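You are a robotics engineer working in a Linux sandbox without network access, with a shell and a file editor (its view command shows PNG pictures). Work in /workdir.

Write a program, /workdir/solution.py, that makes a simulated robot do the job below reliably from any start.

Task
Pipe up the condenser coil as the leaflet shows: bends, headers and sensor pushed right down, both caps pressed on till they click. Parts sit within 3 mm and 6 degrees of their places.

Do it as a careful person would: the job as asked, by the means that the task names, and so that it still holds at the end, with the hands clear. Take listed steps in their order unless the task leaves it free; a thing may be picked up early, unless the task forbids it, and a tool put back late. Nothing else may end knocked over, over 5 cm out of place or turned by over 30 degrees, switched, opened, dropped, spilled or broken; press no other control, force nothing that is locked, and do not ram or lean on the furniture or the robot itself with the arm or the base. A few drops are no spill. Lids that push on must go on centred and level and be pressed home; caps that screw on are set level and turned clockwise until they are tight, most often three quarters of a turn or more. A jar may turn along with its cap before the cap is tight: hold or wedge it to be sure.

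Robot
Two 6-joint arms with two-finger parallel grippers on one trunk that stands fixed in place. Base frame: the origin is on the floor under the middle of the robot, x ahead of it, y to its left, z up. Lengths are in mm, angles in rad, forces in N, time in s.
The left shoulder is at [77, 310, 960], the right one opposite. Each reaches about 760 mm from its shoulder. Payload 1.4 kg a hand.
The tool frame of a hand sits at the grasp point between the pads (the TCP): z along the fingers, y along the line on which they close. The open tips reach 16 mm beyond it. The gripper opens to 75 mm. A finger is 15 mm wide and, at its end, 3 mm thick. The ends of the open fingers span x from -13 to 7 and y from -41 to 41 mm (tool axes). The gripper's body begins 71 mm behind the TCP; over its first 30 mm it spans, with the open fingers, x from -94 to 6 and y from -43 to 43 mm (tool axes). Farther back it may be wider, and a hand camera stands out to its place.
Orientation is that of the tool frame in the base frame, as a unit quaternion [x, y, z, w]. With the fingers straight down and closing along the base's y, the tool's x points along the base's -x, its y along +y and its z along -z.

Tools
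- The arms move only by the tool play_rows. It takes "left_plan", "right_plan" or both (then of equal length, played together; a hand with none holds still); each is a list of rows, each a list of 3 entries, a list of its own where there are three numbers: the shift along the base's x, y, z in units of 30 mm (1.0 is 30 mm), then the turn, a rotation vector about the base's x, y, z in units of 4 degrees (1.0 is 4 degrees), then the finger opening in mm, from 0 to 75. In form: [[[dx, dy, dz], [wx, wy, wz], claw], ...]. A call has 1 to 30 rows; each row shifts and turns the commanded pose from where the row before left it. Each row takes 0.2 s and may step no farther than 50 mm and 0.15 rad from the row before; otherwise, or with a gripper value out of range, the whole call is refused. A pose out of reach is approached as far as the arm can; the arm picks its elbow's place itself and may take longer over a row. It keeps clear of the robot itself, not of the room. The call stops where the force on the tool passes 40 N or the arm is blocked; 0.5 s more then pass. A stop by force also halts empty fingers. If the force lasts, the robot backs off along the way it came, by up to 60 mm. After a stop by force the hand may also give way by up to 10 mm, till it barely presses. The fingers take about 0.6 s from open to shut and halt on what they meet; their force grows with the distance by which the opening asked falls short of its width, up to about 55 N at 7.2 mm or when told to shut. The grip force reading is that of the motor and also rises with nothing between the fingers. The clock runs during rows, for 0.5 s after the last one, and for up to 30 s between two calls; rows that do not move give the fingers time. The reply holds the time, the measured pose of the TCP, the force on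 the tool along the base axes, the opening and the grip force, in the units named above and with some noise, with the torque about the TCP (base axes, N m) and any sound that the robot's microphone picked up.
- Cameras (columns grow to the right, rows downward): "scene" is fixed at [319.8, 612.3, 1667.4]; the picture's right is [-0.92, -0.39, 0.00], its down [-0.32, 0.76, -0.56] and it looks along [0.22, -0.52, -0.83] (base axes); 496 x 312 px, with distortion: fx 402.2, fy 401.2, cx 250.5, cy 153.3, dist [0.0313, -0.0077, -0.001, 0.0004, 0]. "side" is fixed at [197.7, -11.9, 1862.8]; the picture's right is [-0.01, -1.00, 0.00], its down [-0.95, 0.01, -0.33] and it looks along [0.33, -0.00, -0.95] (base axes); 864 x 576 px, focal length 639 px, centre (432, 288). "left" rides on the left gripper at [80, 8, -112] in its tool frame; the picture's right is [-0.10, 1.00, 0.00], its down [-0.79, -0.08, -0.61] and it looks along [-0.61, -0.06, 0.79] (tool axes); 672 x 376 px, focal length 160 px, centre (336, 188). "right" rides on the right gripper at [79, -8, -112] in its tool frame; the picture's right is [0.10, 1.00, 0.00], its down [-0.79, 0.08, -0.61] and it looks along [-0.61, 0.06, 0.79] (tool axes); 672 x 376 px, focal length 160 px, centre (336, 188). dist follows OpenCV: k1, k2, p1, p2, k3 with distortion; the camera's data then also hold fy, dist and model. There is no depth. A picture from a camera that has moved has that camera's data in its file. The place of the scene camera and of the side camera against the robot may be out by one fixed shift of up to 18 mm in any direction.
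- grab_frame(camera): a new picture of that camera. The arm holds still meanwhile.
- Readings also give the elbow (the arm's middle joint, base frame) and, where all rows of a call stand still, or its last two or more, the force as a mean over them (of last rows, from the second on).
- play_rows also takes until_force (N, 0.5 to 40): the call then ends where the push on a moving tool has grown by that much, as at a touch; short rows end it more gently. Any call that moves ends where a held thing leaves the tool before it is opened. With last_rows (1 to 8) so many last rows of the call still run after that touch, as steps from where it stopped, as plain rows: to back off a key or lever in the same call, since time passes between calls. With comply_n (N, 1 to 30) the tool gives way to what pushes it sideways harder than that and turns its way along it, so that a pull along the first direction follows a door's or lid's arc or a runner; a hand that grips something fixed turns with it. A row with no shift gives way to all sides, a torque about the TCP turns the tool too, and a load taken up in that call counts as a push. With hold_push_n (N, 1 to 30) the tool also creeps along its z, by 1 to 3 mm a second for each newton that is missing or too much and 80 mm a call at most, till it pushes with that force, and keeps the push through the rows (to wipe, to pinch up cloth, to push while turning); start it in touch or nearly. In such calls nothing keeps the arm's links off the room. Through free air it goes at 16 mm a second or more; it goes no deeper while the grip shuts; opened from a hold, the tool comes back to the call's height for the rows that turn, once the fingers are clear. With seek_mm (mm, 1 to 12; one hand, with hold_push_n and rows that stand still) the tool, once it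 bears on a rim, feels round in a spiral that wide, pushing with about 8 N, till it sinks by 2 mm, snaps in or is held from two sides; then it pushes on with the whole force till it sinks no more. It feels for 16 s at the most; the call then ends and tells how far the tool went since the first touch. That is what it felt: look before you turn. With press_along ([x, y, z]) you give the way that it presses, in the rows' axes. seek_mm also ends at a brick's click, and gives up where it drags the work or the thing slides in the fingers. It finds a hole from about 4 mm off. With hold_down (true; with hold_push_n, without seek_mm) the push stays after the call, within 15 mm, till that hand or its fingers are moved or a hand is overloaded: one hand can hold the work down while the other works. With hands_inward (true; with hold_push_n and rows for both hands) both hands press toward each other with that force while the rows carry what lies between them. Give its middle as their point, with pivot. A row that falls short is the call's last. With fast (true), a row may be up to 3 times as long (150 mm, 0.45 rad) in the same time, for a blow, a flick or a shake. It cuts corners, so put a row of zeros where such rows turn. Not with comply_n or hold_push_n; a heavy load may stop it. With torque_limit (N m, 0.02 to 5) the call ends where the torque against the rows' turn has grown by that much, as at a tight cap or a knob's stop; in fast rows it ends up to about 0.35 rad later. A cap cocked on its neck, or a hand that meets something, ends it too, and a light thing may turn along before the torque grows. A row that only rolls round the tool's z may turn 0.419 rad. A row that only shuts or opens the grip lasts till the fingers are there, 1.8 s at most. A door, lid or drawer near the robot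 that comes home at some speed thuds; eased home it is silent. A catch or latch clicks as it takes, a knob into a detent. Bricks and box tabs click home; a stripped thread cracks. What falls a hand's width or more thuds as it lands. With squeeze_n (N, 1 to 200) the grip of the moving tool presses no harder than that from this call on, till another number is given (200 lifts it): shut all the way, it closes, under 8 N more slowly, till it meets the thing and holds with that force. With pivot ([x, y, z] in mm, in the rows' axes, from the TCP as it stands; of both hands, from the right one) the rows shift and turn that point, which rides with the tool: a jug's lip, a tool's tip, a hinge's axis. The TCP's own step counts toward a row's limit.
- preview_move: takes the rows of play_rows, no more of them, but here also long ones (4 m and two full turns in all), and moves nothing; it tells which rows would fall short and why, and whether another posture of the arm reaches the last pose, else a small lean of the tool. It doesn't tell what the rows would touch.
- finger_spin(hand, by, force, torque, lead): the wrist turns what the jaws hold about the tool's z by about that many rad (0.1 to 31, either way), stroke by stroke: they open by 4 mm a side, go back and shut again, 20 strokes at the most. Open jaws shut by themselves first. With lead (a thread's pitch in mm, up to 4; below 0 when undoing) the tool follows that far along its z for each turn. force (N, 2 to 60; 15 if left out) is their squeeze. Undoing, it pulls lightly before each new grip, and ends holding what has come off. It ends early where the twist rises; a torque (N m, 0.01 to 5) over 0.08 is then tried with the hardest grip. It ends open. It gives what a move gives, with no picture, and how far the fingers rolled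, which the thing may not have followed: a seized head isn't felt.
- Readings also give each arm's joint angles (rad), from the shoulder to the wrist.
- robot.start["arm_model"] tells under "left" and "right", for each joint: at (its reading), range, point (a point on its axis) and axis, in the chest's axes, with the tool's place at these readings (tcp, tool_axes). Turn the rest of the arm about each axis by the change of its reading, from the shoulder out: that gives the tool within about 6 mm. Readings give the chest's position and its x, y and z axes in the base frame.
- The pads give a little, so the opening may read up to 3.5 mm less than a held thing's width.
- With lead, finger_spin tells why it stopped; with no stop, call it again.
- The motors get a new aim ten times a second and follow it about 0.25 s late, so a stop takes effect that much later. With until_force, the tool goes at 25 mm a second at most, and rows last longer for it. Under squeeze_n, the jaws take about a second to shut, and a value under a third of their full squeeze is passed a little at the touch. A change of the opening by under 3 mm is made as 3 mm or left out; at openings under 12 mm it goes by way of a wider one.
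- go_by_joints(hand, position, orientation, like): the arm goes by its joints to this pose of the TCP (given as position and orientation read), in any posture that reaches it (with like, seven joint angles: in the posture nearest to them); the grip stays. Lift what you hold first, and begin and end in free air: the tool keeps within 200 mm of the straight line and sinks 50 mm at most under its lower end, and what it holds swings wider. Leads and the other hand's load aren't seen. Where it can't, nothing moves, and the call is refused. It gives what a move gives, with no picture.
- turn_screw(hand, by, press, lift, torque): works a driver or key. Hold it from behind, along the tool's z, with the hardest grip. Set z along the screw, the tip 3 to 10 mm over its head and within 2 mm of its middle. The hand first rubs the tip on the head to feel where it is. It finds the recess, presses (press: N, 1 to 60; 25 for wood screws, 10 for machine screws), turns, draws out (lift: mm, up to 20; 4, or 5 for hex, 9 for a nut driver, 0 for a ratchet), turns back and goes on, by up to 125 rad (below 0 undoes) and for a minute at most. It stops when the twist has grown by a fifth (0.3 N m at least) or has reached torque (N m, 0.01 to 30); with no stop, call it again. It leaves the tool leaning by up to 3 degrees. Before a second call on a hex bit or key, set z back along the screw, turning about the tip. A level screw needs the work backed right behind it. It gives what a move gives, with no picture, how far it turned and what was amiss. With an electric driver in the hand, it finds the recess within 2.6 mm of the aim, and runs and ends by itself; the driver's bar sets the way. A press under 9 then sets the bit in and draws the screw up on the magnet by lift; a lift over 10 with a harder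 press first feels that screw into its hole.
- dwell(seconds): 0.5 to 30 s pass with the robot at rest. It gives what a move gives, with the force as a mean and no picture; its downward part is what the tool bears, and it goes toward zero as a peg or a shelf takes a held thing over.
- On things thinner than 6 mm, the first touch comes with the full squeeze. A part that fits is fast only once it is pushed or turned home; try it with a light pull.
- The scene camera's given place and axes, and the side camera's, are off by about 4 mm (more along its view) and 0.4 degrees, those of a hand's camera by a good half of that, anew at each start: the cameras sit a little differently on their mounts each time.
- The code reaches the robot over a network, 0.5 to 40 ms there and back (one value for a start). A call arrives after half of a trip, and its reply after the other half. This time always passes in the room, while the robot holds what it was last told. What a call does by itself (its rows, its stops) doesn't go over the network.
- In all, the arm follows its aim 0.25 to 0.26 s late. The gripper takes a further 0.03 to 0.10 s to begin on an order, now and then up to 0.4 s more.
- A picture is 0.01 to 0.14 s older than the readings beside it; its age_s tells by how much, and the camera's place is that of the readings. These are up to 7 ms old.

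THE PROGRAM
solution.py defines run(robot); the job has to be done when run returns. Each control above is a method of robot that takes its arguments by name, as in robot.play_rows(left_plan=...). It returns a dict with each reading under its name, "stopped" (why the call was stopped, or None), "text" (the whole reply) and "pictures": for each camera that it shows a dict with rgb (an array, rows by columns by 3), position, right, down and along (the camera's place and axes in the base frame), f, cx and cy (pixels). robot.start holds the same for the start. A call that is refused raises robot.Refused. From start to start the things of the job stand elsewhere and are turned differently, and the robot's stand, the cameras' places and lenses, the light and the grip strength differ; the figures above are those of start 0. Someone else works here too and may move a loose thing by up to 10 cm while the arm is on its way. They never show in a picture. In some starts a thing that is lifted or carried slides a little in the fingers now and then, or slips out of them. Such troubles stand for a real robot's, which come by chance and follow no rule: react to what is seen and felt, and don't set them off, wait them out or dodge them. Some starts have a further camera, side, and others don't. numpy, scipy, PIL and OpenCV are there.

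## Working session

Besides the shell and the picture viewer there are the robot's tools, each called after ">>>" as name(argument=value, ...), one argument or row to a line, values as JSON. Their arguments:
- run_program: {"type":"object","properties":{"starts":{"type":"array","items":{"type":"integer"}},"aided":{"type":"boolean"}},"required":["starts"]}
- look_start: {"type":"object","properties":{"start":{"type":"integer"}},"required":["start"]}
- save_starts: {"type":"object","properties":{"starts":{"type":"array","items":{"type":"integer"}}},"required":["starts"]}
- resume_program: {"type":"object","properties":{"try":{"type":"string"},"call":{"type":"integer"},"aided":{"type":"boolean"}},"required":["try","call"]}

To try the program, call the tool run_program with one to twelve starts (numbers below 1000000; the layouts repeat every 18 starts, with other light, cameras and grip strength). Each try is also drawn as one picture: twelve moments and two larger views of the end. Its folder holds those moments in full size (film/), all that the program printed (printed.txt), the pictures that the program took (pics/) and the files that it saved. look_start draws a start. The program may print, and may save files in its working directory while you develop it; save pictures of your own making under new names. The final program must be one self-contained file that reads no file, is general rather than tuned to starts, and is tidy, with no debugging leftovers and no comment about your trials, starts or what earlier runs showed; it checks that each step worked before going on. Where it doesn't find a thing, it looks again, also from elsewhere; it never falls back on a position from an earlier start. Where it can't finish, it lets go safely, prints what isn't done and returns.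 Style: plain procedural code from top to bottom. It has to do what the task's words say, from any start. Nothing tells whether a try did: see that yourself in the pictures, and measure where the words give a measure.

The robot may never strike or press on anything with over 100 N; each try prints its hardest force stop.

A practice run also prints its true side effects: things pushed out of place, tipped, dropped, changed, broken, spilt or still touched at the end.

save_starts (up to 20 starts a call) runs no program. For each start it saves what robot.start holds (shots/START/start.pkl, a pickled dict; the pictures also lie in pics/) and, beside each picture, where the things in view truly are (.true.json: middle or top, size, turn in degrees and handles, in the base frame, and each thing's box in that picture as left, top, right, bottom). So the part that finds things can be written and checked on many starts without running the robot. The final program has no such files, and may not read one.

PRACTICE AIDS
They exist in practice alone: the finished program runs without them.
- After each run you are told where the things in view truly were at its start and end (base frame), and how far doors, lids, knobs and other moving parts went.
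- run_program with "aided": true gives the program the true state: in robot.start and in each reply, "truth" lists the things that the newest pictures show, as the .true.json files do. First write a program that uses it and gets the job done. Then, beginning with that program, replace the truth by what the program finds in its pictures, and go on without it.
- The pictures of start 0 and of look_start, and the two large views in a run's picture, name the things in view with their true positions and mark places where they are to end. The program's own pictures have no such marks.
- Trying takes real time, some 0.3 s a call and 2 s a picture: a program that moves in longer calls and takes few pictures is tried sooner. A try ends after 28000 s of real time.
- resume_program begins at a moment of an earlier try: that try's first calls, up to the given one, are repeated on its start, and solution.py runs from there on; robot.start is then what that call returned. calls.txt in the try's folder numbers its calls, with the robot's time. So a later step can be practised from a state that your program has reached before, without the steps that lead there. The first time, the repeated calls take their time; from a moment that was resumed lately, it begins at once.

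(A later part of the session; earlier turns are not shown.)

```bash
cd /workdir; cat p/a_head.py p/b_shapes.py p/c_vision.py
```

```text
"""Pipe up the condenser coil: bends, headers, caps and sensor, in the leaflet's order.

Lengths are in mm and poses are 4x4 matrices. Everything is reckoned in a world frame that is tied to the
coil: each hand picture that shows the coil also refines a model of how that arm differs from its readings.
"""
from types import SimpleNamespace

import cv2
import numpy as np
from scipy import ndimage
from scipy.spatial.transform import Rotation

S = SimpleNamespace()  # the robot, its last readings, the arms' state and the things found


class Trouble(Exception):
    """A step did not work, so things have to be looked at afresh."""


# ---------------------------------------------------------------- poses

def frame(R=np.eye(3), p=(0, 0, 0)):
    T = np.eye(4)
    T[:3, :3], T[:3, 3] = R, p
    return T


def turn(axis, angle):
    c, s = np.cos(angle), np.sin(angle)
    rows = {'x': [[1, 0, 0], [0, c, -s], [0, s, c]], 'y': [[c, 0, s], [0, 1, 0], [-s, 0, c]],
            'z': [[c, -s, 0], [s, c, 0], [0, 0, 1]]}
    return np.array(rows[axis])


def at(x, y, z, yaw=0):
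    return frame(turn('z', np.radians(yaw)), (x, y, z))


def up(z):
    return frame(p=(0, 0, z))


def inv(T):
    return frame(T[:3, :3].T, -T[:3, :3].T @ T[:3, 3])


def carry(T, X):
    return np.asarray(X, float) @ T[:3, :3].T + T[:3, 3]


def twist(v):
    return frame(Rotation.from_rotvec(v[3:]).as_matrix(), v[:3])


def untwist(T):
    return np.r_[T[:3, 3], Rotation.from_matrix(T[:3, :3]).as_rotvec()]


def adjoint(T):
    """Turns a small twist in the axes of T into the same motion in the axes that T is given in."""
    R = T[:3, :3]
    return np.block([[R, np.cross(T[:3, 3], R.T).T], [np.zeros((3, 3)), R]])


def spread(*sigma):
    """Covariance of a pose from three lengths and three angles in degrees."""
    return np.diag(np.r_[sigma[:3], np.radians(sigma[3:])] ** 2)


def yaw_of(T):
    return np.degrees(np.arctan2(T[1, 0], T[0, 0]))


def lean_of(T):
    return np.degrees(np.arccos(np.clip(T[2, 2], -1, 1)))


# ---------------------------------------------------------------- shapes: lists of (colour, corners of a convex piece)

GREY, COPPER, RED, BLUE, YELLOW, BLACK, SLATE, HIDDEN = range(8)
COLOUR = np.array([[150, 150, 146], [150, 98, 58], [165, 42, 42], [45, 95, 175], [190, 175, 30],
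                   [50, 50, 50], [75, 90, 110], [60, 60, 60]], float)
TABLE, MOUTH, BLOCK = 740.0, 853.5, 755.0  # heights of the table, the coil's tube mouths and the holders
PITCH, ROW, PLATE = 38.1, 33.0, -17.9
MOUTHS = np.array([[(1 - row) * ROW, (3.75 - col - (row == 1) / 2) * PITCH, 0] for row in range(3) for col in range(8)])
WELL = np.array([30.1, -167.0, 5.2])
RINGS = [(RED, MOUTHS[0]), (RED, MOUTHS[4]), (BLUE, MOUTHS[19]), (BLUE, MOUTHS[23]), (YELLOW, WELL * [1, 1, 0])]


def ring(centre, radius, axis=(0, 0, 1), n=28):
    axis = np.array(axis, float)
    u = np.cross(axis, [0, 1, 0] if abs(axis[1]) < 0.9 else [1, 0, 0])
    u /= np.linalg.norm(u)
    t = np.arange(n) * 2 * np.pi / n
    return np.add(centre, 1.004 * radius * (np.outer(np.cos(t), u) + np.outer(np.sin(t), np.cross(axis, u))))


def loft(colour, sections):
    return [(colour, np.vstack(pair)) for pair in zip(sections, sections[1:])]


def turned(colour, profile, origin=(0, 0, 0), axis=(0, 0, 1)):
    return loft(colour, [ring(np.add(origin, np.multiply(axis, z)), r, axis) for z, r in profile])


def box(colour, low, high):
    return [(colour, np.array([[x, y, z] for x in (low[0], high[0]) for y in (low[1], high[1])
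                               for z in (low[2], high[2])], float))]


def moved(shape, T):
    return [(colour, carry(T, X)) for colour, X in shape]


def coil_shape():
    shape = [(colour, ring(centre + [0, 0, PLATE], 13.3)) for colour, centre in RINGS]
    for centre in MOUTHS:
        shape += turned(COPPER, [(0, 8.55), (-2.8, 7.12), (-13.4, 7.12), (PLATE, 6.05)], centre)
    return shape + turned(COPPER, [(0, 5.4), (PLATE - WELL[2], 5.4)], WELL)


def bend_shape():
    r, half, straight = 6.0, PITCH / 2, 17.6
    arc = [ring((half * np.cos(a), 0, straight + half * np.sin(a)), r, (-np.sin(a), 0, np.cos(a)))
           for a in np.linspace(0, np.pi, 13)]
    return loft(COPPER, [ring((half, 0, 0), r)] + arc + [ring((-half, 0, 0), r)])


def header_shape(colour, r, stub):
    shape = turned(COPPER, [(60, stub), (75, stub), (95, stub)])
    for s in (1, -1):
        shape += turned(COPPER, [(1.1, 6.05), (15, 6.05), (35, 6.05), (60, 6.05)], (s * 2 * PITCH, 0, 0))
        for paint, stations in ((COPPER, (0, 13, 27.3)), (colour, (27.3, 42, 57.1)), (COPPER, (57.1, 72, 88.8))):
            shape += turned(paint, [(s * x, r) for x in stations], (0, 0, 60), (1, 0, 0))
    return shape


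FINGER = np.array([[16, 3, -8, 3.5, 3], [0, 4.4, -21, 5.6, 5.5], [-28, 6, -43, 14, 10], [-52, 7, -69, 24, 16],
                   [-60, 7, -94, 26, 16]])  # z, front x, back x, thickness at the front and at the back


def gripper_shape(opening):
    y = opening / 2
    shape = box(HIDDEN, (-94, -43, -90), (6, 43, -60)) + box(HIDDEN, (-100, -y - 30, -62), (6, y + 30, -51))
    for s in (1, -1):
        shape += loft(BLACK, [np.array([[f, s * y, z], [f, s * (y + t), z], [b, s * (y + u), z], [b, s * y, z]])
                              for z, f, b, t, u in FINGER[:4]])
    return shape + turned(HIDDEN, [(-85, 30), (-150, 30)], (-44, 0, 0))


COIL = coil_shape()
COIL_BODY = [piece for x, y, z in ((53, 183, PLATE), (66, 203, -77), (68, 217, -103))
             for piece in box(GREY, (-x, -y, TABLE - MOUTH), (x, y, z))]
LEAFLET = box(GREY, (135, -200, TABLE - MOUTH), (400, 235, 100))
CAPS = {'inlet header': 'red cap', 'outlet header': 'blue cap'}
SHAPES = {
    'bend': bend_shape(),
    'inlet header': header_shape(RED, 9.25, 7.6),
    'outlet header': header_shape(BLUE, 7.7, 5.95),
    'red cap': turned(RED, [(0, 11), (17.2, 10), (18, 9.2)]),
    'blue cap': turned(BLUE, [(0, 9.3), (17.2, 8.3), (18, 7.5)]),
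    'sensor': (turned(GREY, [(0, 3), (24.9, 3)]) + turned(YELLOW, [(24.9, 6.2), (26.2, 7.55), (45.4, 7.55), (46.7, 6.2)])
               + turned(BLACK, [(46.7, 4.7), (53.1, 4.7), (53.7, 4.1)])),
}


# ---------------------------------------------------------------- fitting shapes to pictures

SWELL = 0.3  # how far, in pixels, blur and shading may shift all of an outline outwards or inwards


def view(picture):
    U, _, V = np.linalg.svd(np.array([picture['right'], picture['down'], picture['along']]).T)
    return SimpleNamespace(T=frame(U @ V, picture['position']), rgb=np.array(picture['rgb']), blind=[],
                           f=np.array([picture['f'], picture.get('fy', picture['f'])]), dist=picture.get('dist'),
                           c=np.array([picture['cx'], picture['cy']]) - 0.5)


def pixels(v, X):
    """Where points given in the camera's axes appear in its picture."""
    x = X[..., :2] / np.maximum(X[..., 2:], 1.0)
    if v.dist is not None:
        k1, k2, p1, p2, k3 = v.dist
        a, b, r = x[..., 0], x[..., 1], np.minimum((x * x).sum(-1), 2)
        g = 1 + k1 * r + k2 * r ** 2 + k3 * r ** 3
        x = np.stack([a * g + 2 * p1 * a * b + p2 * (r + 2 * a * a), b * g + p1 * (r + 2 * b * b) + 2 * p2 * a * b], -1)
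    return x * v.f + v.c


def sample(image, uv):
    flat = uv.reshape(-1, uv.shape[-2], 2).astype(np.float32)
    parts = [cv2.remap(image, flat[k:k + 30000], None, cv2.INTER_LINEAR, borderMode=cv2.BORDER_REPLICATE)
             for k in range(0, len(flat), 30000)]
    return np.concatenate(parts).reshape(uv.shape[:-1] + image.shape[2:])


def paint(v, shape, T, others, fine):
    """A map of the colour expected at each pixel (plus 16 on the shape itself), and the shape's piece outlines."""
    h, w = v.rgb.shape[:2]
    pieces, own = [*shape, *others, *v.blind], len(shape)
    ends = np.cumsum([0] + [len(X) for _, X in pieces])
    X = np.vstack([X for _, X in pieces])
    W = np.vstack([carry(T, X[:ends[own]]), X[ends[own]:]])
    C = carry(inv(v.T), W)
    uv = pixels(v, C)
    low, high = (pick.reduceat(np.c_[uv, C[:, 2], W[:, 2]], ends[:-1]) for pick in (np.minimum, np.maximum))
    first, last = np.maximum(low[:own, :2].min(0) - 4, 0), np.minimum(high[:own, :2].max(0) + 4, (w, h))
    shown = (low[:, 2] > 12) & (high[:, :2] > first).all(1) & (low[:, :2] < last).all(1)
    beneath = (high[:, 3] - low[:, 3] < 1e-6) | (high[:, 3] < min(low[:own, 3].min(), v.T[2, 3]))
    depth = np.linalg.norm(np.add.reduceat(C, ends[:-1]), axis=1) / np.diff(ends) + 1000 * beneath
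    label, hulls = np.zeros((h * fine, w * fine), np.uint8), []
    for k in sorted(np.flatnonzero(shown), key=lambda k: -depth[k]):
        colour, rim = pieces[k][0], ends[k] + cv2.convexHull(uv[ends[k]:ends[k + 1]].astype(np.float32), returnPoints=False)[:, 0]
        cv2.fillConvexPoly(label, np.round(((uv[rim] + 0.5) * fine - 0.5) * 16).astype(np.int32), int(colour + 16 * (k < own)), 8, 4)
        if k < own and colour != GREY:
            hulls.append((colour, X[rim], uv[rim]))
    return label, hulls


def outline(v, shape, T, others=(), fine=3):
    """Visible edge points, one to a pixel: rows of point (3), pixel (2), normal (2), colour inside and outside."""
    label, hulls = paint(v, shape, T, others, fine)
    rows = [np.zeros((0, 8))]
    for colour, X, uv in hulls:
        side = np.roll(uv, -1, 0) - uv
        length = np.hypot(*side.T) + 1e-9
        run = np.r_[0, np.cumsum(length)]
        t = np.arange(0.5, run[-1], 1.0)
        k = np.searchsorted(run, t) - 1
        a = ((t - run[k]) / length[k])[:, None]
        rows.append(np.c_[X[k] * (1 - a) + np.roll(X, -1, 0)[k] * a, uv[k] + side[k] * a,
                          side[k, 1] / length[k], -side[k, 0] / length[k], np.full(len(k), colour)])
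    o = np.vstack(rows)
    o = o[((o[:, 3:5] > 4) & (o[:, 3:5] < np.array(v.rgb.shape[1::-1]) - 5)).all(1)]
    steps = np.array([-1.6, -0.6, 0.7, 1.5, 2.3])[:, None, None]
    across = ((o[:, 3:5] + steps * o[:, 5:7] + 0.5) * fine).astype(int)
    seen = label[across[..., 1], across[..., 0]]
    beyond = seen[2] % 16
    clean = (seen[:2] == o[:, 7] + 16).all(0) & (seen[2:] % 16 == beyond).all(0) & (beyond != o[:, 7]) & (beyond != HIDDEN)
    return np.c_[o, beyond][clean]


def contrast(o):
    """The change of hue expected across each edge point, or of brightness where the hue is alike.

    Against the pale background brightness counts a little too, as the rim of a shiny part is often dark.
    """
    step = COLOUR[o[:, 7].astype(int)] - COLOUR[o[:, 8].astype(int)]
    hue = step - step.mean(1, keepdims=True)
    size = np.linalg.norm(hue, axis=1, keepdims=True)
    return np.where(size > 35, hue / np.maximum(size, 1) - 0.08 * (o[:, 8:] == GREY), np.sign(step.mean(1, keepdims=True)) / 4)


def edges(v, o, reach):
    """How far along its normal each edge point truly lies, and how strong the edge is there."""
    d = np.arange(-reach - 1, reach + 1.01, 0.5)
    spots = (o[:, None, 3:5] + d[:, None] * o[:, None, 5:7]).astype(np.float32)
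    profile = cv2.remap(v.rgb.astype(np.float32), spots, None, cv2.INTER_CUBIC, borderMode=cv2.BORDER_REPLICATE)
    g = np.einsum('nkc,nc->nk', profile[:, :-2] - profile[:, 2:], contrast(o))
    k = np.argmax(g[:, 1:-1] * np.exp(-0.5 * (d[2:-2] / reach) ** 2), 1) + 1
    a, b, c = (g[np.arange(len(g)), k + step] for step in (-1, 0, 1))
    return d[k + 1] + 0.25 * np.clip((a - c) / np.minimum(a - 2 * b + c, -1e-6), -2, 2), b


def edge_motion(v, T, o):
    """How each edge point moves along its normal with a twist of the shape, and with a swelling of the outline."""
    A = inv(v.T) @ T
    C, n = carry(A, o[:, :3]), o[:, 5:7] * v.f
    g = np.c_[n / C[:, 2:], -(n * C[:, :2]).sum(1) / C[:, 2] ** 2] @ A[:3, :3]
    return np.c_[g, np.cross(o[:, :3], g), np.ones(len(o))]


def fit(views, shape, T, cov, reaches=(4, 3, 2, 1.5, 1.5), others=(), expected=None):
    """Refine a pose from its outlines. cov is the doubt about the expected pose (T if none), in the shape's axes."""
    expected = T if expected is None else expected
    prior = np.zeros((7, 7))
    prior[:6, :6], prior[6, 6] = np.linalg.inv(cov), 1 / SWELL ** 2
    for reach in reaches:
        seen = [(v, o) for v, o in ((v, outline(v, shape, T, others)) for v in views) if len(o)]
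        if not seen:
            return SimpleNamespace(T=expected, cov=cov, score=0.0, count=0, points=0)
        d, strength = np.hstack([edges(v, o, reach) for v, o in seen])
        J = np.vstack([edge_motion(v, T, o) for v, o in seen])
        x, x0 = np.zeros(7), np.r_[untwist(inv(T) @ expected), 0]
        for _ in range(5):
            w = np.clip((strength - 2) / 8, 0, 1) / (1 + ((d - J @ x) / (reach / 5)) ** 2) * 2 / reach ** 2
            H = J.T @ (J * w[:, None]) + prior
            x = np.linalg.solve(H, J.T @ (w * d) + prior @ x0)
        T = T @ twist(x[:6])
    good = (abs(d - J @ x) < 0.6) & (strength > 4)
    return SimpleNamespace(T=T, cov=np.linalg.inv(H)[:6, :6], score=good.mean(), count=good.sum(), points=len(good))


def grid(span, step):
    axes = [np.arange(-(s // step), s // step + 1) * step for s in span]
    return np.stack(np.meshgrid(*axes), -1).reshape(-1, len(span))


def search(v, shape, T, cov, span, step=2, others=(), tries=3):
    """Fit a shape that may lie as far as span from T along each of the world's axes."""
    o = outline(v, shape, T, others)
    if len(o) < 10:
        return fit([v], shape, T, cov, others=others)
    o = o[::max(1, len(o) // 200)]
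    shifts, soft, n = grid(span, step) @ T[:3, :3], cv2.GaussianBlur(v.rgb.astype(np.float32), (0, 0), 1.5), 1.5 * o[:, 5:7]
    uv = pixels(v, carry(inv(v.T) @ T, o[:, :3] + shifts[:, None]))
    merit = np.clip(((sample(soft, uv - n) - sample(soft, uv + n)) * contrast(o)).sum(2), -20, 20).mean(1)
    fits = []
    for _ in range(tries):
        best = shifts[merit.argmax()]
        merit[np.linalg.norm(shifts - best, axis=1) < 2.5 * step] = -99
        fits.append(fit([v], shape, T @ frame(p=best), cov, (4, 3, 3, 2, 1.5, 1.5), others, T))
    return max(fits, key=worth)


def worth(f):
    return f.count * f.score


def hue(rgb):
    return 3 * (rgb - rgb.mean(-1, keepdims=True)) / (rgb.sum(-1, keepdims=True) + 30)


def likeness(v, colour):
    """For each pixel, how much it looks like that colour (0 to 1)."""
    if not hasattr(v, 'like'):
        h = cv2.GaussianBlur(hue(v.rgb.astype(np.float32)), (0, 0), 0.6)
        h -= np.median(h[::4, ::4].reshape(-1, 3), 0)
        size, v.like = np.linalg.norm(h, axis=-1), {}
        for c in (COPPER, RED, BLUE, YELLOW, SLATE):
            ideal = hue(COLOUR[c]).astype(np.float32)
            full = np.linalg.norm(ideal)
            angle = np.arccos(np.clip(h @ ideal / (size + 1e-6) / full, -1, 1))
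            vivid = np.clip(size / full * 2.5 - 0.3, 0, 1) * (np.clip(size / full * 4 - 1.4, 0, 1) if c == BLUE else 1)
            v.like[c] = (255 * vivid * np.exp(-0.5 * (angle / 0.27) ** 2)).astype(np.uint8)
        v.like[GREY] = 255 - np.max([v.like[c] for c in (COPPER, RED, BLUE, YELLOW)], 0)
    return v.like[colour] / np.float32(255)


def spot_coil(v, centre, span, yaws):
    """A rough pose of the coil, from where its mouths and its five coloured rings match the picture."""
    marks = [(COPPER, m + [0, 0, -5]) for m in MOUTHS] + [(GREY, m + [0, PITCH / 2, -12]) for m in MOUTHS]
    marks += [(colour, p) for colour, c in RINGS for p in ring(c + [0, 0, PLATE], 10.5, n=10)]
    colours, points = np.array([m[0] for m in marks]), np.array([m[1] for m in marks])
    images, found = {c: likeness(v, c) for c in set(colours)}, []
    for yaw in yaws:
        for places in np.array_split(centre + grid(span, 3), 12):
            uv = pixels(v, carry(inv(v.T), places[:, None] + carry(at(0, 0, 0, yaw), points)))
            merit = sum(sample(image, uv[:, colours == c]).sum(1) for c, image in images.items())
            found.append((merit.max(), at(*places[merit.argmax()], yaw)))
    return max(found, key=lambda f: f[0])[1]
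```

```bash
cd /workdir; cat p/d_arm.py p/e_move.py
```

```text
# ---------------------------------------------------------------- the arms

SIDE = {'left': 1, 'right': -1}
UPPER, FORE, WRIST, HAND, OFFSET = 264.0, 252.2, 73.85, 166.45, 43.85
LOW = np.array([-2.583, -1.535, 0.24, -1.535, 0.035, -2.059])
HIGH = np.array([3.019, 2.059, 3.054, 1.535, 3.106, 2.059])
STIFFNESS = np.array([80, 80, 80, 10, 10, 10]) * 1000.0  # N mm per rad
FRICTION = np.radians([0.35, 0.75, 0.8, 0.5, 0.4, 0.5])  # how far a joint trails its command
PLAY = np.radians([0.15, 0.04, 0.01, 0.01, 0.02, 0.03])  # how far a link trails its motor
FLEX = np.radians([0, 0.14, -0.14, 0.54, 1.53, 0]) / 1000  # how far a link sags, per N mm of a 1 kg hand
# The unknowns of an arm: joint offsets, the pose of its base and the pose of its camera on the hand.
USUAL = np.r_[np.radians([0, 0, 0.7, 0, 0, 0]), 0, 0, 0, np.radians([0, -1.05, 0]), np.zeros(6)]
DOUBT = np.r_[np.radians([0.5, 0.4, 0.5, 1.5, 1.5, 2]), 14, 14, 3, np.radians([0.3, 0.3, 0.4]),
              2, 1.7, 1.5, np.radians([0.2, 0.2, 0.2])]
SCATTER = spread(0.4, 0.4, 0.35, 0.1, 0.1, 0.08)  # what the model leaves unexplained, at the tool


def shoulder(hand):
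    return np.array([60, 300 * SIDE[hand], 960.0])


def bearing_of(hand, T):
    return np.degrees(np.arctan2(*(T[:3, 3] - shoulder(hand))[1::-1]))


def forward(hand, q):
    s, pitch = SIDE[hand], q[1] + q[2] + q[3]
    slopes, links = np.array([q[1], q[1] + q[2] - 0.24, pitch]), np.array([UPPER, FORE, WRIST])
    A = turn('z', -s * q[0])
    R = A @ turn('y', pitch) @ turn('x', -s * (q[4] - np.pi / 2)) @ turn('z', -s * q[5])
    return frame(R, shoulder(hand) + A @ [20 + links @ np.sin(slopes), 0, links @ np.cos(slopes)] + R @ [OFFSET, 0, HAND])


def inverse(hand, T):
    """Joint angles for one pose or many, and the margin left to the arm's limits (mm or degrees)."""
    s, R = SIDE[hand], T[..., :3, :3]
    w = T[..., :3, 3] - R @ [OFFSET, 0, HAND] - shoulder(hand)
    bearing = np.arctan2(w[..., 1], w[..., 0])
    c, n = np.cos(bearing)[..., None], np.sin(bearing)[..., None]
    ahead, aside = c * R[..., 0, :] + n * R[..., 1, :], c * R[..., 1, :] - n * R[..., 0, :]
    pitch = np.arctan2(ahead[..., 2], R[..., 2, 2]) % (2 * np.pi)
    r, h = np.hypot(w[..., 0], w[..., 1]) - 20 - WRIST * np.sin(pitch), w[..., 2] - WRIST * np.cos(pitch)
    elbow = np.arccos(np.clip((r * r + h * h - UPPER ** 2 - FORE ** 2) / (2 * UPPER * FORE), -1, 1))
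    lift = np.arctan2(r, h) - np.arctan2(FORE * np.sin(elbow), UPPER + FORE * np.cos(elbow))
    q = np.stack([-s * bearing, lift, elbow + 0.24, pitch - lift - elbow - 0.24,
                  np.pi / 2 + s * np.arcsin(np.clip(aside[..., 2], -1, 1)), -s * np.arctan2(aside[..., 0], aside[..., 1])], -1)
    room = np.degrees(np.minimum(q - LOW, HIGH - q))[..., [0, 1, 3, 4, 5]].min(-1)
    return q, np.minimum(UPPER + FORE - np.hypot(r, h), room)


def jacobian(hand, q):
    """The tool's twist, in its own axes, for each joint."""
    back = inv(forward(hand, q))
    return np.array([untwist(back @ forward(hand, q + step)) for step in 1e-5 * np.eye(6)]).T / 1e-5


def torques(hand, q, force, point=(0, 0, 0)):
    """The joint torques of a force (base axes) at a point of the tool."""
    force = forward(hand, q)[:3, :3].T @ force
    return jacobian(hand, q).T @ np.r_[force, np.cross(point, force)]


def pointing(x, y, z, bearing, tilt, roll=0):
    """A tool pose whose fingers lean from straight down towards a bearing; at roll 0 the camera is underneath."""
    return frame(turn('z', np.radians(bearing)) @ turn('y', np.radians(180 - tilt)) @ turn('z', np.radians(roll)), (x, y, z))


def read_pose(hand):
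    q = np.delete(np.array(S.reading[hand + '_joint angles']), 2)
    return frame(forward(hand, q)[:3, :3], S.reading[hand + '_position'])


def set_up_arm(hand):
    T = read_pose(hand)
    q = inverse(hand, T)[0]
    S.arms[hand] = SimpleNamespace(
        q=q, command=T, opening=75.0, held=None, model=USUAL.copy(), cov=np.diag(DOUBT ** 2), drift=np.eye(4),
        mount=inv(T) @ view(S.reading['pictures'][hand]).T, slack=np.zeros(6), settled=0)


def base_error(hand):
    pivot = frame(p=shoulder(hand))
    return pivot @ twist(S.arms[hand].model[6:12]) @ inv(pivot)


def joint_error(hand, q):
    arm = S.arms[hand]
    return arm.model[:6] + FLEX * torques(hand, q, [0, 0, -9.81], (-44, 0, -120)) - PLAY * arm.slack


def tool_pose(hand, q=None):
    """Where the tool truly is at these joint readings."""
    q = S.arms[hand].q if q is None else q
    return base_error(hand) @ forward(hand, q + joint_error(hand, q)) @ S.arms[hand].drift


def camera_mount(hand):
    return S.arms[hand].mount @ twist(S.arms[hand].model[12:])


def joints_for(hand, T):
    """The joint readings at which the tool truly is at T."""
    q = inverse(hand, inv(base_error(hand)) @ T @ inv(S.arms[hand].drift))[0]
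    return q - joint_error(hand, q - joint_error(hand, q))


def margin(hand, T):
    return inverse(hand, inv(base_error(hand)) @ T)[1]


def take_reading(reading):
    S.reading = reading
    S.heard += [line for line in reading['text'].split('\n') if line.startswith('heard')]
    for hand, arm in S.arms.items():
        arm.q = inverse(hand, read_pose(hand))[0]
        arm.slack = np.clip((commanded(hand) - arm.q) / np.radians(0.1), -1, 1)


def commanded(hand):
    return inverse(hand, S.arms[hand].command)[0]


def play(hand, joints, opening=None, **options):
    """Command these joint angles, one row each. Returns why the call was stopped, if it was."""
    arm = S.arms[hand]
    arm.opening = arm.opening if opening is None else float(opening)
    for first in range(0, len(joints), 30):
        rows, aim = [], arm.command
        for q in joints[first:first + 30]:
            T = forward(hand, np.clip(q, LOW + [0, 0, 0.05, 0, 0, 0], HIGH))
            T[:3, 3] = aim[:3, 3] + (T[:3, 3] - aim[:3, 3]).round(1)  # as the robot rounds it
            spin = Rotation.from_matrix(T[:3, :3] @ aim[:3, :3].T).as_rotvec(degrees=True)
            rows.append([((T[:3, 3] - aim[:3, 3]) / 30).tolist(), (spin / 4).tolist(), arm.opening])
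            aim = T
        try:
            reading = S.robot.play_rows(**{hand + '_plan': rows}, **options)
        except S.robot.Refused as refusal:
            raise Trouble(f'a move was refused ({refusal})')
        arm.command = aim
        take_reading(reading)
        if S.reading['stopped']:
            arm.command, arm.settled = read_pose(hand), 0
            note('STOP', S.reading['stopped'][:110])
            return S.reading['stopped']
    return None


def steps(hand, q0, q1, length=30, angle=0.11):
    """Joint angles from q0 to q1, so close that no row moves or turns the tool by more than is given."""
    count = 1
    while True:
        way = np.linspace(q0, q1, count + 1)
        poses = [forward(hand, q) for q in way]
        moves = np.array([untwist(inv(a) @ b) for a, b in zip(poses, poses[1:])])
        excess = max(np.linalg.norm(moves[:, :3], axis=1).max() / length, np.linalg.norm(moves[:, 3:], axis=1).max() / angle)
        if excess <= 1:
            return list(way[1:])
        count = max(count + 1, int(count * excess))


def glance(hand):
    """A picture from a hand's camera, placed by the arm's model."""
    arm = S.arms[hand]
    v = view(S.robot.grab_frame(camera=hand)['pictures'][hand])
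    arm.q, arm.drift = inverse(hand, v.T @ inv(arm.mount))[0], np.eye(4)
    place_view(hand, v)
    return v


def look(hand):
    """A glance. If it shows the coil, its place and the arm's model are corrected by that."""
    arm, v = S.arms[hand], glance(hand)
    mount = camera_mount(hand)
    A = np.hstack([jacobian(hand, arm.q), adjoint(inv(tool_pose(hand)) @ frame(p=shoulder(hand))), adjoint(mount)])
    to_coil = -adjoint(inv(S.coil) @ tool_pose(hand))
    A = to_coil @ A
    cov = A @ arm.cov @ A.T + to_coil @ SCATTER @ to_coil.T
    others = standing() + held_shape(hand, v.T)
    if np.trace(cov[:3, :3]) > 6 ** 2:
        start = spot_coil(v, S.coil[:3, 3], (48, 48, 24), [yaw_of(S.coil)])
        found = fit([v], COIL, start, cov, (6, 5, 4, 3, 2, 2, 1.5, 1.5), others, S.coil)
    else:
        found = fit([v], COIL, S.coil, cov, (3, 2, 1.5, 1.5), others)
    v.anchored = found.score > 0.55 and found.count > 100
    if v.anchored:
        gain = arm.cov @ A.T @ np.linalg.inv(cov)
        arm.model = arm.model + gain @ untwist(inv(S.coil) @ found.T)
        arm.cov = arm.cov - gain @ (cov - found.cov) @ gain.T
        arm.drift = inv(tool_pose(hand)) @ S.coil @ inv(found.T) @ v.T @ inv(camera_mount(hand))
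        place_view(hand, v)
    return v


def place_view(hand, v):
    T = tool_pose(hand)
    v.T, v.blind = T @ camera_mount(hand), moved(gripper_shape(S.reading[hand + '_width']), T)


def standing(skip=()):
    """The pieces of all parts that are not in a hand, in the world's axes."""
    parts = [part for part in S.parts if part.T is not None and not any(part is other for other in skip)]
    return [piece for part in parts for piece in moved(part.shape, part.T)]


def scenery(skip=()):
    return standing(skip) + moved(COIL + COIL_BODY, S.coil) + S.fixtures


def held_shape(hand, camera):
    part = S.arms[hand].held
    return moved(part.shape, camera @ part.grip) if part else []


# ---------------------------------------------------------------- moving without touching

CORNER, CELL, CELLS = np.array([100, -750]), 2.0, (450, 750)
GAPS = (0, 2, 4, 6, 8, 12)
NEVER = -1000.0
LENS = np.array([80.0, 0, -112])
TREMOR = np.radians([0.3, 0.95, -0.85, 0.3, -0.35, 0.35])  # about each joint's friction, phased so that the tool moves little


def gripper_points(opening):
    """Points on the fingers, the body and the camera, in the tool's axes."""
    points = []
    for z in np.r_[16:-20:-4, -20:-61:-8]:
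        front, back, t, u = (np.interp(-z, -FINGER[:, 0], column) for column in FINGER[:, 1:].T)
        for a in np.linspace(0, 1, int((front - back) / 8) + 2):
            points += [[front + (back - front) * a, s * (opening / 2 + y), z] for y in (0, t + (u - t) * a) for s in (1, -1)]
    points += [[x, y, z] for x in np.linspace(-94, 6, 9) for y in np.linspace(-43, 43, 8) for z in (-68, -85)
               if z == -68 or x in (-94, 6) or abs(y) == 43]
    points += [p for z in (-105, -130, -160, -190, -220) for p in ring((-44, 0, z), 30, n=12)]
    points += [[x, 0, z] for x in range(-10, 80, 10) for z in (-130, -120)]
    camera = np.array([[0, 1, 0], [-0.79, 0, -0.61], [-0.61, 0, 0.79]])
    points += [LENS + np.array([a, b, c]) @ camera for a in np.linspace(-24, 24, 7) for b in (-16, -8, 0, 8, 16)
               for c in (-32, -24, -16, -8, 0) if b == -16 or c == 0]
    return np.array(points)


def relief(skip=(), taking=()):
    """Height maps of the table with all that is on it, grown by each of the GAPS.

    The sensor falls over at a touch, so it is grown three times as much unless it is to be taken.
    """
    frail = [part for part in S.parts if part.kind == 'sensor' and part.T is not None and not part.seated
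             and not any(part is other for other in [*skip, *taking])]
    firm = height_map(scenery(skip) + moved(LEAFLET, S.coil), TABLE)
    wary = height_map([piece for part in frail for piece in moved(part.shape, part.T)], 0)
    return [np.maximum(grown(firm, gap), grown(wary, 3 * gap)) for gap in GAPS]


def height_map(pieces, floor):
    """The rack and the holders are drawn a little low, as the fingertips may brush them."""
    heights = np.full(CELLS, floor, np.float32)
    for top, X in sorted(((X[:, 2].max() - 2 * (colour == SLATE), X) for colour, X in pieces), key=lambda piece: piece[0]):
        uv = ((X[:, :2] - CORNER)[:, ::-1] / CELL * 16).astype(np.int32)
        cv2.fillConvexPoly(heights, cv2.convexHull(uv), float(top), 8, 4)
    return heights


def grown(heights, gap):
    return cv2.dilate(heights, cv2.getStructuringElement(cv2.MORPH_ELLIPSE, (gap + 1, gap + 1))) + gap


def least_gap(maps, W):
    """For each row of points, the widest of the GAPS that they keep, or -5 if they touch."""
    i, j = np.moveaxis(np.clip(np.round((W[..., :2] - CORNER) / CELL).astype(int), 0, np.array(CELLS) - 1), -1, 0)
    gaps = np.full(len(W), -5.0)
    for gap, heights in zip(GAPS, maps):
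        gaps[(W[..., 2] > heights[i, j]).all(1)] = gap
    return gaps


def clearance(maps, poses, points):
    """The same for points that ride with each of these poses."""
    return np.concatenate([least_gap(maps, points @ some[:, :3, :3].transpose(0, 2, 1) + some[:, None, :3, 3])
                           for some in np.array_split(poses, len(poses) // 300 + 1)])


def in_sight(maps, poses, spot):
    """For each tool pose, how free the camera's view is of a spot given in the tool's axes (0 to 1)."""
    lines = [np.linspace(np.add(spot, (0, y, 0)), LENS + (0, y, 0), 26)[5:] for y in (-9, 0, 9)]
    return np.mean([np.interp(clearance(maps, poses, line), [-5, 0, 4], [0, 0.7, 1]) for line in lines], 0)


def reach_merit(hand, poses, lifts=(0, 20)):
    """How well tool poses suit an arm; far below 0 if not at all."""
    reach = np.min([margin(hand, up(z) @ poses) for z in lifts], 0)
    wrist = poses[:, :3, 3] + poses[:, :3, :3] @ [-OFFSET, 0, -HAND]
    return np.where((reach > 2) & (wrist[:, 1] * SIDE[hand] > -80), np.interp(reach, [2, 8, 20], [0, 20, 30]), NEVER)


def fitness(hand, poses, maps, points):
    """The same, together with the room that these points of the hand have."""
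    merit = reach_merit(hand, poses)
    ok = merit > NEVER
    merit[ok] += np.interp(clearance(maps, poses[ok], points), [-5, 0, 2, 4, 8], [NEVER, -25, 0, 15, 22])
    return merit


def hand_points(hand):
    arm = S.arms[hand]
    load = [X[::4] for _, X in held_shape(hand, camera_mount(hand))]
    return np.vstack([gripper_points(max(arm.opening, S.reading[hand + '_width']))] + load)


def rest_pose(hand):
    return pointing(330, 370 * SIDE[hand], 1010, 0, 10)


def raised(hand, T, height):
    """T lifted by that height, and drawn towards the shoulder as far as is needed to stay in reach."""
    inward = (shoulder(hand) - T[:3, 3]) * [1, 1, 0]
    options = np.array([frame(p=inward / np.linalg.norm(inward) * d + [0, 0, height]) @ T for d in range(0, 200, 10)])
    return options[np.argmax(margin(hand, options) > 3)]


def travel(hand, T, opening=None):
    """Take the tool to T through free air, by the lowest way that keeps clear of everything."""
    arm, maps = S.arms[hand], relief()
    points, here = hand_points(hand), tool_pose(hand)
    best = None
    for first, last in sorted(((a, b) for a in (0, 30, 70, 120, 200) for b in (0, 30, 70, 120, 200)), key=sum):
        stops = [raised(hand, pose, height) for pose, height in ((here, first), (T, last)) if height] + [T]
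        way = [commanded(hand)]
        for stop in stops:
            way += steps(hand, way[-1], joints_for(hand, stop))
        error = base_error(hand), joint_error(hand, way[-1])
        fine = np.array([error[0] @ forward(hand, q + error[1]) for a, b in zip(way, way[1:]) for q in np.linspace(a, b, 5)[1:]])
        gaps = np.minimum(clearance(maps, fine, points), clearance(maps, up(-8) @ fine, points) + 6)
        from_ends = np.minimum(*(np.linalg.norm(fine[:, :3, 3] - end[:3, 3], axis=1) for end in (here, T)))
        lack = np.maximum(np.minimum(from_ends / 3 - 5, 12) - gaps, 0).sum()
        if best is None or lack < best[0]:
            best = lack, way[1:]
        if lack == 0:
            break
    arm.drift, arm.settled = np.eye(4), 0
    if best[0] > 0: note('lack', best[0])
    if play(hand, eased(best[1]), opening):
        raise Trouble('a move was stopped')


def use(hand):
    """Park the hand that was last at work, unless it is this one."""
    if S.busy not in (hand, None):
        travel(S.busy, rest_pose(S.busy))
    S.busy = hand


def eased(way):
    """The same way with a gentle end."""
    return way if len(way) < 2 else way[:-1] + [0.4 * way[-2] + 0.6 * way[-1], 0.1 * way[-2] + 0.9 * way[-1], way[-1]]


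def trembling(way, first, last):
    sizes = np.linspace(first, last, len(way))
    return [q + (-1) ** k * size * TREMOR for k, (q, size) in enumerate(zip(way, sizes))]


def glide(hand, T, step=3, force=0, point=(0, 0, 0)):
    """A short straight move. A tremor that fades at its end keeps the joints from sticking short of T.

    With a force, each joint is commanded as far ahead as it will yield when that point of the tool presses down.
    """
    arm = S.arms[hand]
    arm.slack = np.zeros(6)
    goal = joints_for(hand, T)
    goal = goal + torques(hand, goal, [0, 0, -force], point) / STIFFNESS
    way = steps(hand, commanded(hand), goal, step, 0.04)
    way = way + [goal] * (len(way) % 2)
    stopped = play(hand, trembling(way, 1.4, 1.8) + trembling([goal] * 14, 1.8, 0.6) + [goal])
    arm.slack = np.zeros(6)
    return stopped


def miss(hand, T, point):
    return carry(tool_pose(hand), point) - carry(T, point)


def settle(hand, T, point, within=1.5, tries=4, height=4):
    """Glide to T in free air. Where the arm comes to rest is taken for its command, which cancels its sag."""
    arm = S.arms[hand]
    if margin(hand, T) < -2:
        raise Trouble('a pose is out of reach')
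    for _ in range(tries):
        if glide(hand, T) or np.linalg.norm(miss(hand, T, point)) > 30:
            raise Trouble('the arm is held up')
        trust, arm.settled = max(0.9 / (1 + arm.settled), 0.3), arm.settled + 1
        arm.command = forward(hand, arm.q * trust + commanded(hand) * (1 - trust))
        error = miss(hand, T, point)
        note('settle', error)
        if np.hypot(*error[:2]) < within and abs(error[2]) < height:
            break


def set_fingers(hand, opening):
    play(hand, [commanded(hand)] * 2, opening)
    return S.reading[hand + '_width']
```

```bash
cd /workdir; cat p/f_survey.py
```

```text
# ---------------------------------------------------------------- finding the things

STEP = 4.0
NEAR, FAR = np.array([290, -560, TABLE + 4]), np.array([860, 600, 944])  # the corners of the space that is searched
COUNT = {'bend': 10}
TURNS = {'bend': (0, 180), 'inlet header': (0, 180), 'outlet header': (0, 180)}  # the other parts are round
UPRIGHT = {  # how high a part's foot may be, how it may be turned, and how much of its outline has to fit
    'bend': (3, range(0, 180, 10), 0.55),
    'inlet header': (5, range(0, 180, 3), 0.5),
    'outlet header': (5, range(0, 180, 3), 0.5),
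    'red cap': (0, [0], 0.65),
    'blue cap': (0, [0], 0.65),
    'sensor': (0, [0], 0.6),
}


def survey_poses(hand, again):
    """Three views of the coil, which show how the arm errs, and three of the table; or other views of the table."""
    (x, y), s = S.coil[:2, 3], SIDE[hand]
    if again:
        return [pointing(350, y / 2 + s * 130, 960, -s * 10, 5), pointing(560, y + s * 250, 960, -s * 20, 30),
                pointing(640, y + s * 410, 930, -s * 20, 35), pointing(480, s * 450, 960, s * 10, 20)]
    return [pointing(x - 110, y + s * 110, 960, -s * 20, 35), pointing(x - 60, y + s * 90, 950, -s * 15, 45, 80),
            pointing(x - 90, y + s * 60, 950, -s * 20, 45, -70), pointing(490, y / 2 + s * 110, 980, -s * 15, 26),
            pointing(600, y + s * 330, 950, 0, 40), pointing(420, y / 2 + s * 330, 1000, 0, 18)]


def fixed_views():
    """Pictures from the fixed cameras, each placed by how it sees the coil."""
    views = []
    for name in [name for name in ('scene', 'side') if name in S.robot.start['pictures']]:
        v = view(S.robot.grab_frame(camera=name)['pictures'][name])
        A = adjoint(inv(S.coil) @ v.T)
        start = spot_coil(v, S.coil[:3, 3], (18, 18, 0), [yaw_of(S.coil)])
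        found = fit([v], COIL, start, A @ spread(6, 6, 8, 0.4, 0.4, 0.4) @ A.T, (2, 1.5, 1.5), standing(), S.coil)
        v.T = S.coil @ inv(found.T) @ v.T
        views.append(v)
    return views


def tour(again=False):
    views = []
    for hand in SIDE:
        use(hand)
        for T in survey_poses(hand, again):
            options = np.array([raised(hand, T, height) for height in (0, 20, 40, 60)])
            travel(hand, options[clearance(relief(), up(-15) @ options, gripper_points(75)).argmax()], 75)
            views.append(look(hand))
            keep('s', views[-1])
    use(None)
    return views + fixed_views()


def close_views(hand, place, more=()):
    """Pictures of a place from three sides, as near and as unhindered as can be. more are further pieces to keep clear of."""
    views, maps, points = [], relief(), gripper_points(75)
    safe = [np.maximum(heights, grown(height_map(more, 0), gap)) for heights, gap in zip(maps, GAPS)]
    use(hand)
    for side in (-50, 0, 50):
        options = []
        for spot in ((60, 0, 10), (45, 0, 40), (35, 0, 75), (35, 0, 120)):
            poses = np.array([pointing(*place, bearing_of(hand, frame(p=place)) + side + b, tilt) @ frame(p=np.negative(spot))
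                              for b in (-16, 0, 16) for tilt in (5, 20, 35, 50)])
            options += zip(fitness(hand, up(-12) @ poses, safe, points) + 50 * in_sight(maps, poses, spot) - spot[2] / 5, poses)
        merit, T = max(options, key=lambda option: option[0])
        if merit > NEVER / 2:
            travel(hand, T, 75)
            views.append(look(hand))
            keep('close', views[-1])
    return views


def colour_volume(views, colours, low, high, step=STEP):
    """For each small cell of a box, how far the views agree that it has each colour, where no known thing is in the way."""
    x, y = np.meshgrid(np.arange(low[0], high[0], step), np.arange(low[1], high[1], step), indexing='ij')
    heights = np.arange(low[2], high[2], step)
    total = {c: np.zeros((len(heights),) + x.shape, np.float32) for c in colours}
    weight = np.full((len(heights),) + x.shape, 0.3, np.float32)
    for v in views:
        images, free = {c: likeness(v, c) for c in colours}, []
        for coil in (COIL + COIL_BODY, COIL):
            free.append((paint(v, moved(coil, S.coil) + standing(), np.eye(4), [], 1)[0] == 0).astype(np.float32))
            free[-1][[0, -1]] = free[-1][:, [0, -1]] = 0
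        free = [cv2.erode(mask, np.ones((5, 5))) for mask in free]
        for k, z in enumerate(heights):
            C = carry(inv(v.T), np.dstack([x, y, np.full(x.shape, z)]))
            uv = pixels(v, C)
            trust = sample(free[int(z > MOUTH + PLATE)], uv) * (C[..., 2] > 20) / (1 + (C[..., 2] / v.f[0] / 2.5) ** 4)
            weight[k] += trust
            for c in colours:
                total[c][k] += trust * sample(images[c], uv)
    x, y = x - S.coil[0, 3], y - S.coil[1, 3]
    weight[:, (x > 115) & (y > -200) & (y < 250) | (x > 190) & (abs(y) < 300)] = np.inf  # the leaflet has these colours too
    return SimpleNamespace(low=np.array(low), step=step, share={c: np.moveaxis(total[c] / weight, 0, 2) for c in colours})


def skeleton(shape):
    """Weighted, coloured points: along the middle of a shape, and beside it, where that colour should be lacking."""
    marks = []
    for colour, X in shape:
        a, b = X[:len(X) // 2].mean(0), X[len(X) // 2:].mean(0)
        count = int(round(np.linalg.norm(b - a) / 6))
        for t in (np.arange(count) + 0.5) / max(count, 1) if colour not in (GREY, BLACK) else ():
            middle, radius = a + (b - a) * t, np.linalg.norm(X[0] - a)
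            marks += [[1, colour, *middle]]
            marks += [[-0.12, colour, *p] for p in ring(middle, radius + 9, (b - a) / np.linalg.norm(b - a), 6)]
    marks = np.array(marks)
    colours = set(marks[:, 1])
    for colour in colours:
        own = marks[:, 1] == colour
        marks[own, 0] /= (marks[own, 0] > 0).sum() * len(colours)
    return marks


def colours_of(kinds):
    return sorted({int(colour) for kind in kinds for colour in skeleton(SHAPES[kind])[:, 1]})


def upright_matches(volume, kind):
    """The places that suit a part standing on the table or in a holder, as (merit, pose)."""
    (foot, yaws, _), marks, pad = UPRIGHT[kind], skeleton(SHAPES[kind]), 32
    padded = {c: np.pad(np.moveaxis(volume.share[c], 2, 0), ((0, 0), (pad, pad), (pad, pad))) for c in colours_of([kind])}
    nz, nx, ny = np.subtract(padded[marks[0, 1]].shape, (0, 2 * pad, 2 * pad))
    merits = np.zeros((len(yaws), nx, ny), np.float32)
    for merit, yaw in zip(merits, yaws):
        cells = np.round(carry(at(0, 0, TABLE + foot - NEAR[2], yaw), marks[:, 2:]) / STEP).astype(int)
        for (weight, colour), (i, j, k) in zip(marks[:, :2], cells):
            merit += weight * padded[colour][np.clip(k, 0, nz - 1), pad + i:pad + i + nx, pad + j:pad + j + ny]
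    best, which = merits.max(0), merits.argmax(0)
    peaks = np.argwhere((best == cv2.dilate(best, np.ones((9, 9)))) & (best > 0.36))
    return [(best[i, j], at(NEAR[0] + i * STEP, NEAR[1] + j * STEP, TABLE + foot, yaws[which[i, j]])) for i, j in peaks]


def tumbled_matches(volume, kind):
    """The same for a part that lies any way round, best first: random poses through likely cells, bred by selection."""
    marks, colour, count = skeleton(SHAPES[kind]), colours_of([kind])[-1], 1200
    seeds = marks[(marks[:, 0] > 0) & (marks[:, 1] == colour), 2:]
    soft = ndimage.uniform_filter(volume.share[colour], 3)
    peaks = np.argwhere((soft == ndimage.maximum_filter(soft, 7)) & (soft > 0.25))
    found = []
    for peak in sorted(peaks, key=lambda cell: -soft[tuple(cell)])[:10]:
        R = Rotation.from_quat(S.random.normal(size=(count, 4))).as_matrix()
        p = volume.low + peak * volume.step - np.einsum('nij,nj->ni', R, S.random.choice(seeds, count) - middle_of(kind))
        for size in (1, 1, 0.7, 0.5, 0.3, 0.2, 0.1, 0):
            cells = ((marks[:, 2:] - middle_of(kind)) @ R.transpose(0, 2, 1) + p[:, None] - volume.low) / volume.step
            merit = sum(marks[marks[:, 1] == c, 0] @ ndimage.map_coordinates(volume.share[c], cells[:, marks[:, 1] == c].T, order=1)
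                        for c in colours_of([kind]))
            keep_on = np.repeat(np.argsort(-merit)[:40], count // 40)
            R = Rotation.from_rotvec(S.random.normal(0, 0.2 * size, (count, 3))).as_matrix() @ R[keep_on]
            p = S.random.normal(0, 3 * size, (count, 3)) + p[keep_on]
        found.append((merit.max(), frame(R[0], p[0] - R[0] @ middle_of(kind))))
    return sorted(found, key=lambda match: -match[0])


def middle_of(kind):
    return np.mean([X.mean(0) for colour, X in SHAPES[kind] if colour not in (GREY, BLACK)], 0)


def find_fixtures(views):
    """The slate-coloured rack and holders, as rows of small boxes."""
    slate = (colour_volume(views, [SLATE], (*NEAR[:2], BLOCK), (*FAR[:2], BLOCK + 1)).share[SLATE][..., 0] > 0.4).astype(np.uint8)
    slate = cv2.morphologyEx(cv2.morphologyEx(slate, cv2.MORPH_CLOSE, np.ones((3, 3))), cv2.MORPH_OPEN, np.ones((3, 3)))
    count, label = cv2.connectedComponents(slate)
    boxes = []
    for k in range(1, count):
        (x, y), size, yaw = cv2.minAreaRect(np.argwhere(label == k).astype(np.float32) * STEP)
        if size[0] * size[1] > 900:
            xs, ys = (np.linspace(-side / 2, side / 2, int(side / 22) + 2) for side in size)
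            tiles = [box(SLATE, (a, b, TABLE), (c, d, BLOCK))[0] for a, c in zip(xs, xs[1:]) for b, d in zip(ys, ys[1:])]
            boxes += moved(tiles, at(NEAR[0] + x, NEAR[1] + y, 0, yaw))
    return boxes


def missing(kind):
    return COUNT.get(kind, 1) - sum(part.kind == kind for part in S.parts)


def new_part(kind, T):
    S.parts.append(SimpleNamespace(kind=kind, shape=SHAPES[kind], T=T, seated=False, done=False))
    return S.parts[-1]


def forget(part):
    S.parts = [other for other in S.parts if other is not part]


def near_hand(place):
    return 'left' if place[1] > 0 else 'right'


def nearest(views, place, count):
    """Of the views that show a place, those that show it largest."""
    def size(v):
        C = carry(inv(v.T), place)
        inside = C[2] > 0 and (abs(pixels(v, C) - v.c) < v.c - 20).all()
        return inside * v.f[0] / np.linalg.norm(C)

    return sorted(views, key=size, reverse=True)[:count]


def find_upright(views):
    """Find the loose parts that stand upright, the large ones first. Returns those that fit too poorly to be kept."""
    S.parts, doubtful = [part for part in S.parts if part.seated], []
    for kinds in (('inlet header', 'outlet header'), ('bend', 'red cap', 'blue cap', 'sensor')):
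        kinds = list(filter(missing, kinds))
        volume = kinds and colour_volume(views, colours_of(kinds), NEAR, (*FAR[:2], 842))
        for kind in kinds:
            for merit, T in sorted(upright_matches(volume, kind), key=lambda match: -match[0]):
                if missing(kind) and all(apart(SHAPES[kind], T, part) > 10 for part in S.parts):
                    new_part(kind, T).merit = merit
    S.fixtures = find_fixtures(views)
    for part in [part for part in S.parts if not part.seated]:
        f = fit(nearest(views, part.T[:3, 3], 8), part.shape, part.T, resting(part.T, 3, 2, 5), (2, 1.5, 1.5), scenery([part]))
        part.T, part.score = f.T, f.score
        if f.score < UPRIGHT[part.kind][2]:
            note('doubtful', part.kind, part.merit, f.score, f.T[:3, 3])
            forget(part)
            doubtful += [part] if f.score > 0.35 else []
    return doubtful


def levelled(kind, T):
    """The nearest pose in which a part stands or lies flat."""
    above = T[2, :3]
    flat = above * (abs(above) == abs(above).max() if kind in TURNS or abs(above[2]) > 0.7 else [1, 1, 0])
    return T @ frame(p=middle_of(kind)) @ twist(np.r_[0, 0, 0, np.cross(flat / np.linalg.norm(flat), above)]) @ frame(p=-middle_of(kind))


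def fit_tumbled(views, kind, place):
    """The pose of a part that lies any way round near a place, or None."""
    shape, others, reaches, closest = SHAPES[kind], scenery(), (5, 4, 3, 2, 1.5, 1.5), nearest(views, place, 3)
    span = 25 + max(np.linalg.norm(X - middle_of(kind), axis=1).max() for _, X in shape)
    volume = colour_volume(nearest(views, place, 7), colours_of([kind]), np.maximum(place - span, NEAR - 3), place + span, 3)
    starts = [T for _, T in tumbled_matches(volume, kind)[:4]]
    if not starts:
        return None
    if kind in TURNS:
        starts += [levelled(kind, T) for T in starts]
    else:  # the colours of a short part do not tell which way it points
        turns = [np.eye(3), turn('x', np.pi)] + [turn('z', a) @ turn('x', np.pi / 2) for a in np.radians(range(0, 360, 30))]
        starts = [frame(R, carry(starts[0], middle_of(kind)) - R @ middle_of(kind)) for R in turns]
    best = max((fit(closest, shape, T, spread(4, 4, 4, 10, 10, 10), reaches, others) for T in starts), key=worth)
    T = levelled(kind, best.T)
    flat = fit(closest, shape, T, resting(T, 3, 3, 5), reaches, others)
    note('stray', kind, best.score, best.count, best.T[:3, 3], best.T[2, :3], 'flat', flat.score, flat.count)
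    best = flat if 1.15 * worth(flat) > worth(best) else best
    for v in closest: keep('stray', v, Tp=best.T, kind=kind)
    lowest = min(X[:, 2].min() for _, X in moved(shape, best.T))
    return up(max(TABLE - lowest, 0)) @ best.T if best.score > 0.6 and best.count > 40 else None


def find_stray(views, kind):
    """Look closely at the places where a missing part may lie, until it is found."""
    seen = []
    for merit, T in tumbled_matches(colour_volume(views, colours_of([kind]), NEAR, FAR), kind):
        place = carry(T, middle_of(kind))
        if missing(kind) and merit > 0.25 and len(seen) < 2 + missing(kind) and all(np.linalg.norm(place - p) > 25 for p in seen):
            note('maybe', kind, merit, place)
            seen.append(place)
            views += close_views(near_hand(place), place, moved(SHAPES[kind], up(10) @ T))
            T = fit_tumbled(views, kind, place)
            if T is not None and all(apart(SHAPES[kind], T, part) > 7 for part in S.parts):
                new_part(kind, T)


def apart(shape, T, part):
    """The least distance between the middle lines of a shape and of a part."""
    a, b = (carry(pose, marks[marks[:, 0] > 0, 2:]) for pose, marks in ((T, skeleton(shape)), (part.T, skeleton(part.shape))))
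    return np.linalg.norm(a[:, None] - b, axis=2).min()


def resting(T, sideways, height, yaw):
    """The doubt, in its own axes, about the pose of something that rests on a level surface."""
    A = adjoint(frame(T[:3, :3].T))
    return A @ spread(sideways, sideways, height, 0.4, 0.4, yaw) @ A.T


def survey():
    """Find all loose parts afresh; any that are missing are sought from elsewhere and in any pose."""
    views = tour()
    doubtful = find_upright(views)
    if any(map(missing, SHAPES)):
        views += tour(again=True)
        doubtful = find_upright(views)
    note('survey', [(kind, missing(kind)) for kind in SHAPES if missing(kind)], *['%s %.2f %.2f' % (p.kind[:3], p.merit, p.score) for p in S.parts if not p.seated])
    for kind in filter(missing, ('inlet header', 'outlet header', 'bend', 'red cap', 'blue cap', 'sensor')):
        find_stray(views, kind)
    for part in doubtful:
        if missing(part.kind) and all(apart(part.shape, part.T, other) > 10 for other in S.parts):
            S.parts.append(part)
```

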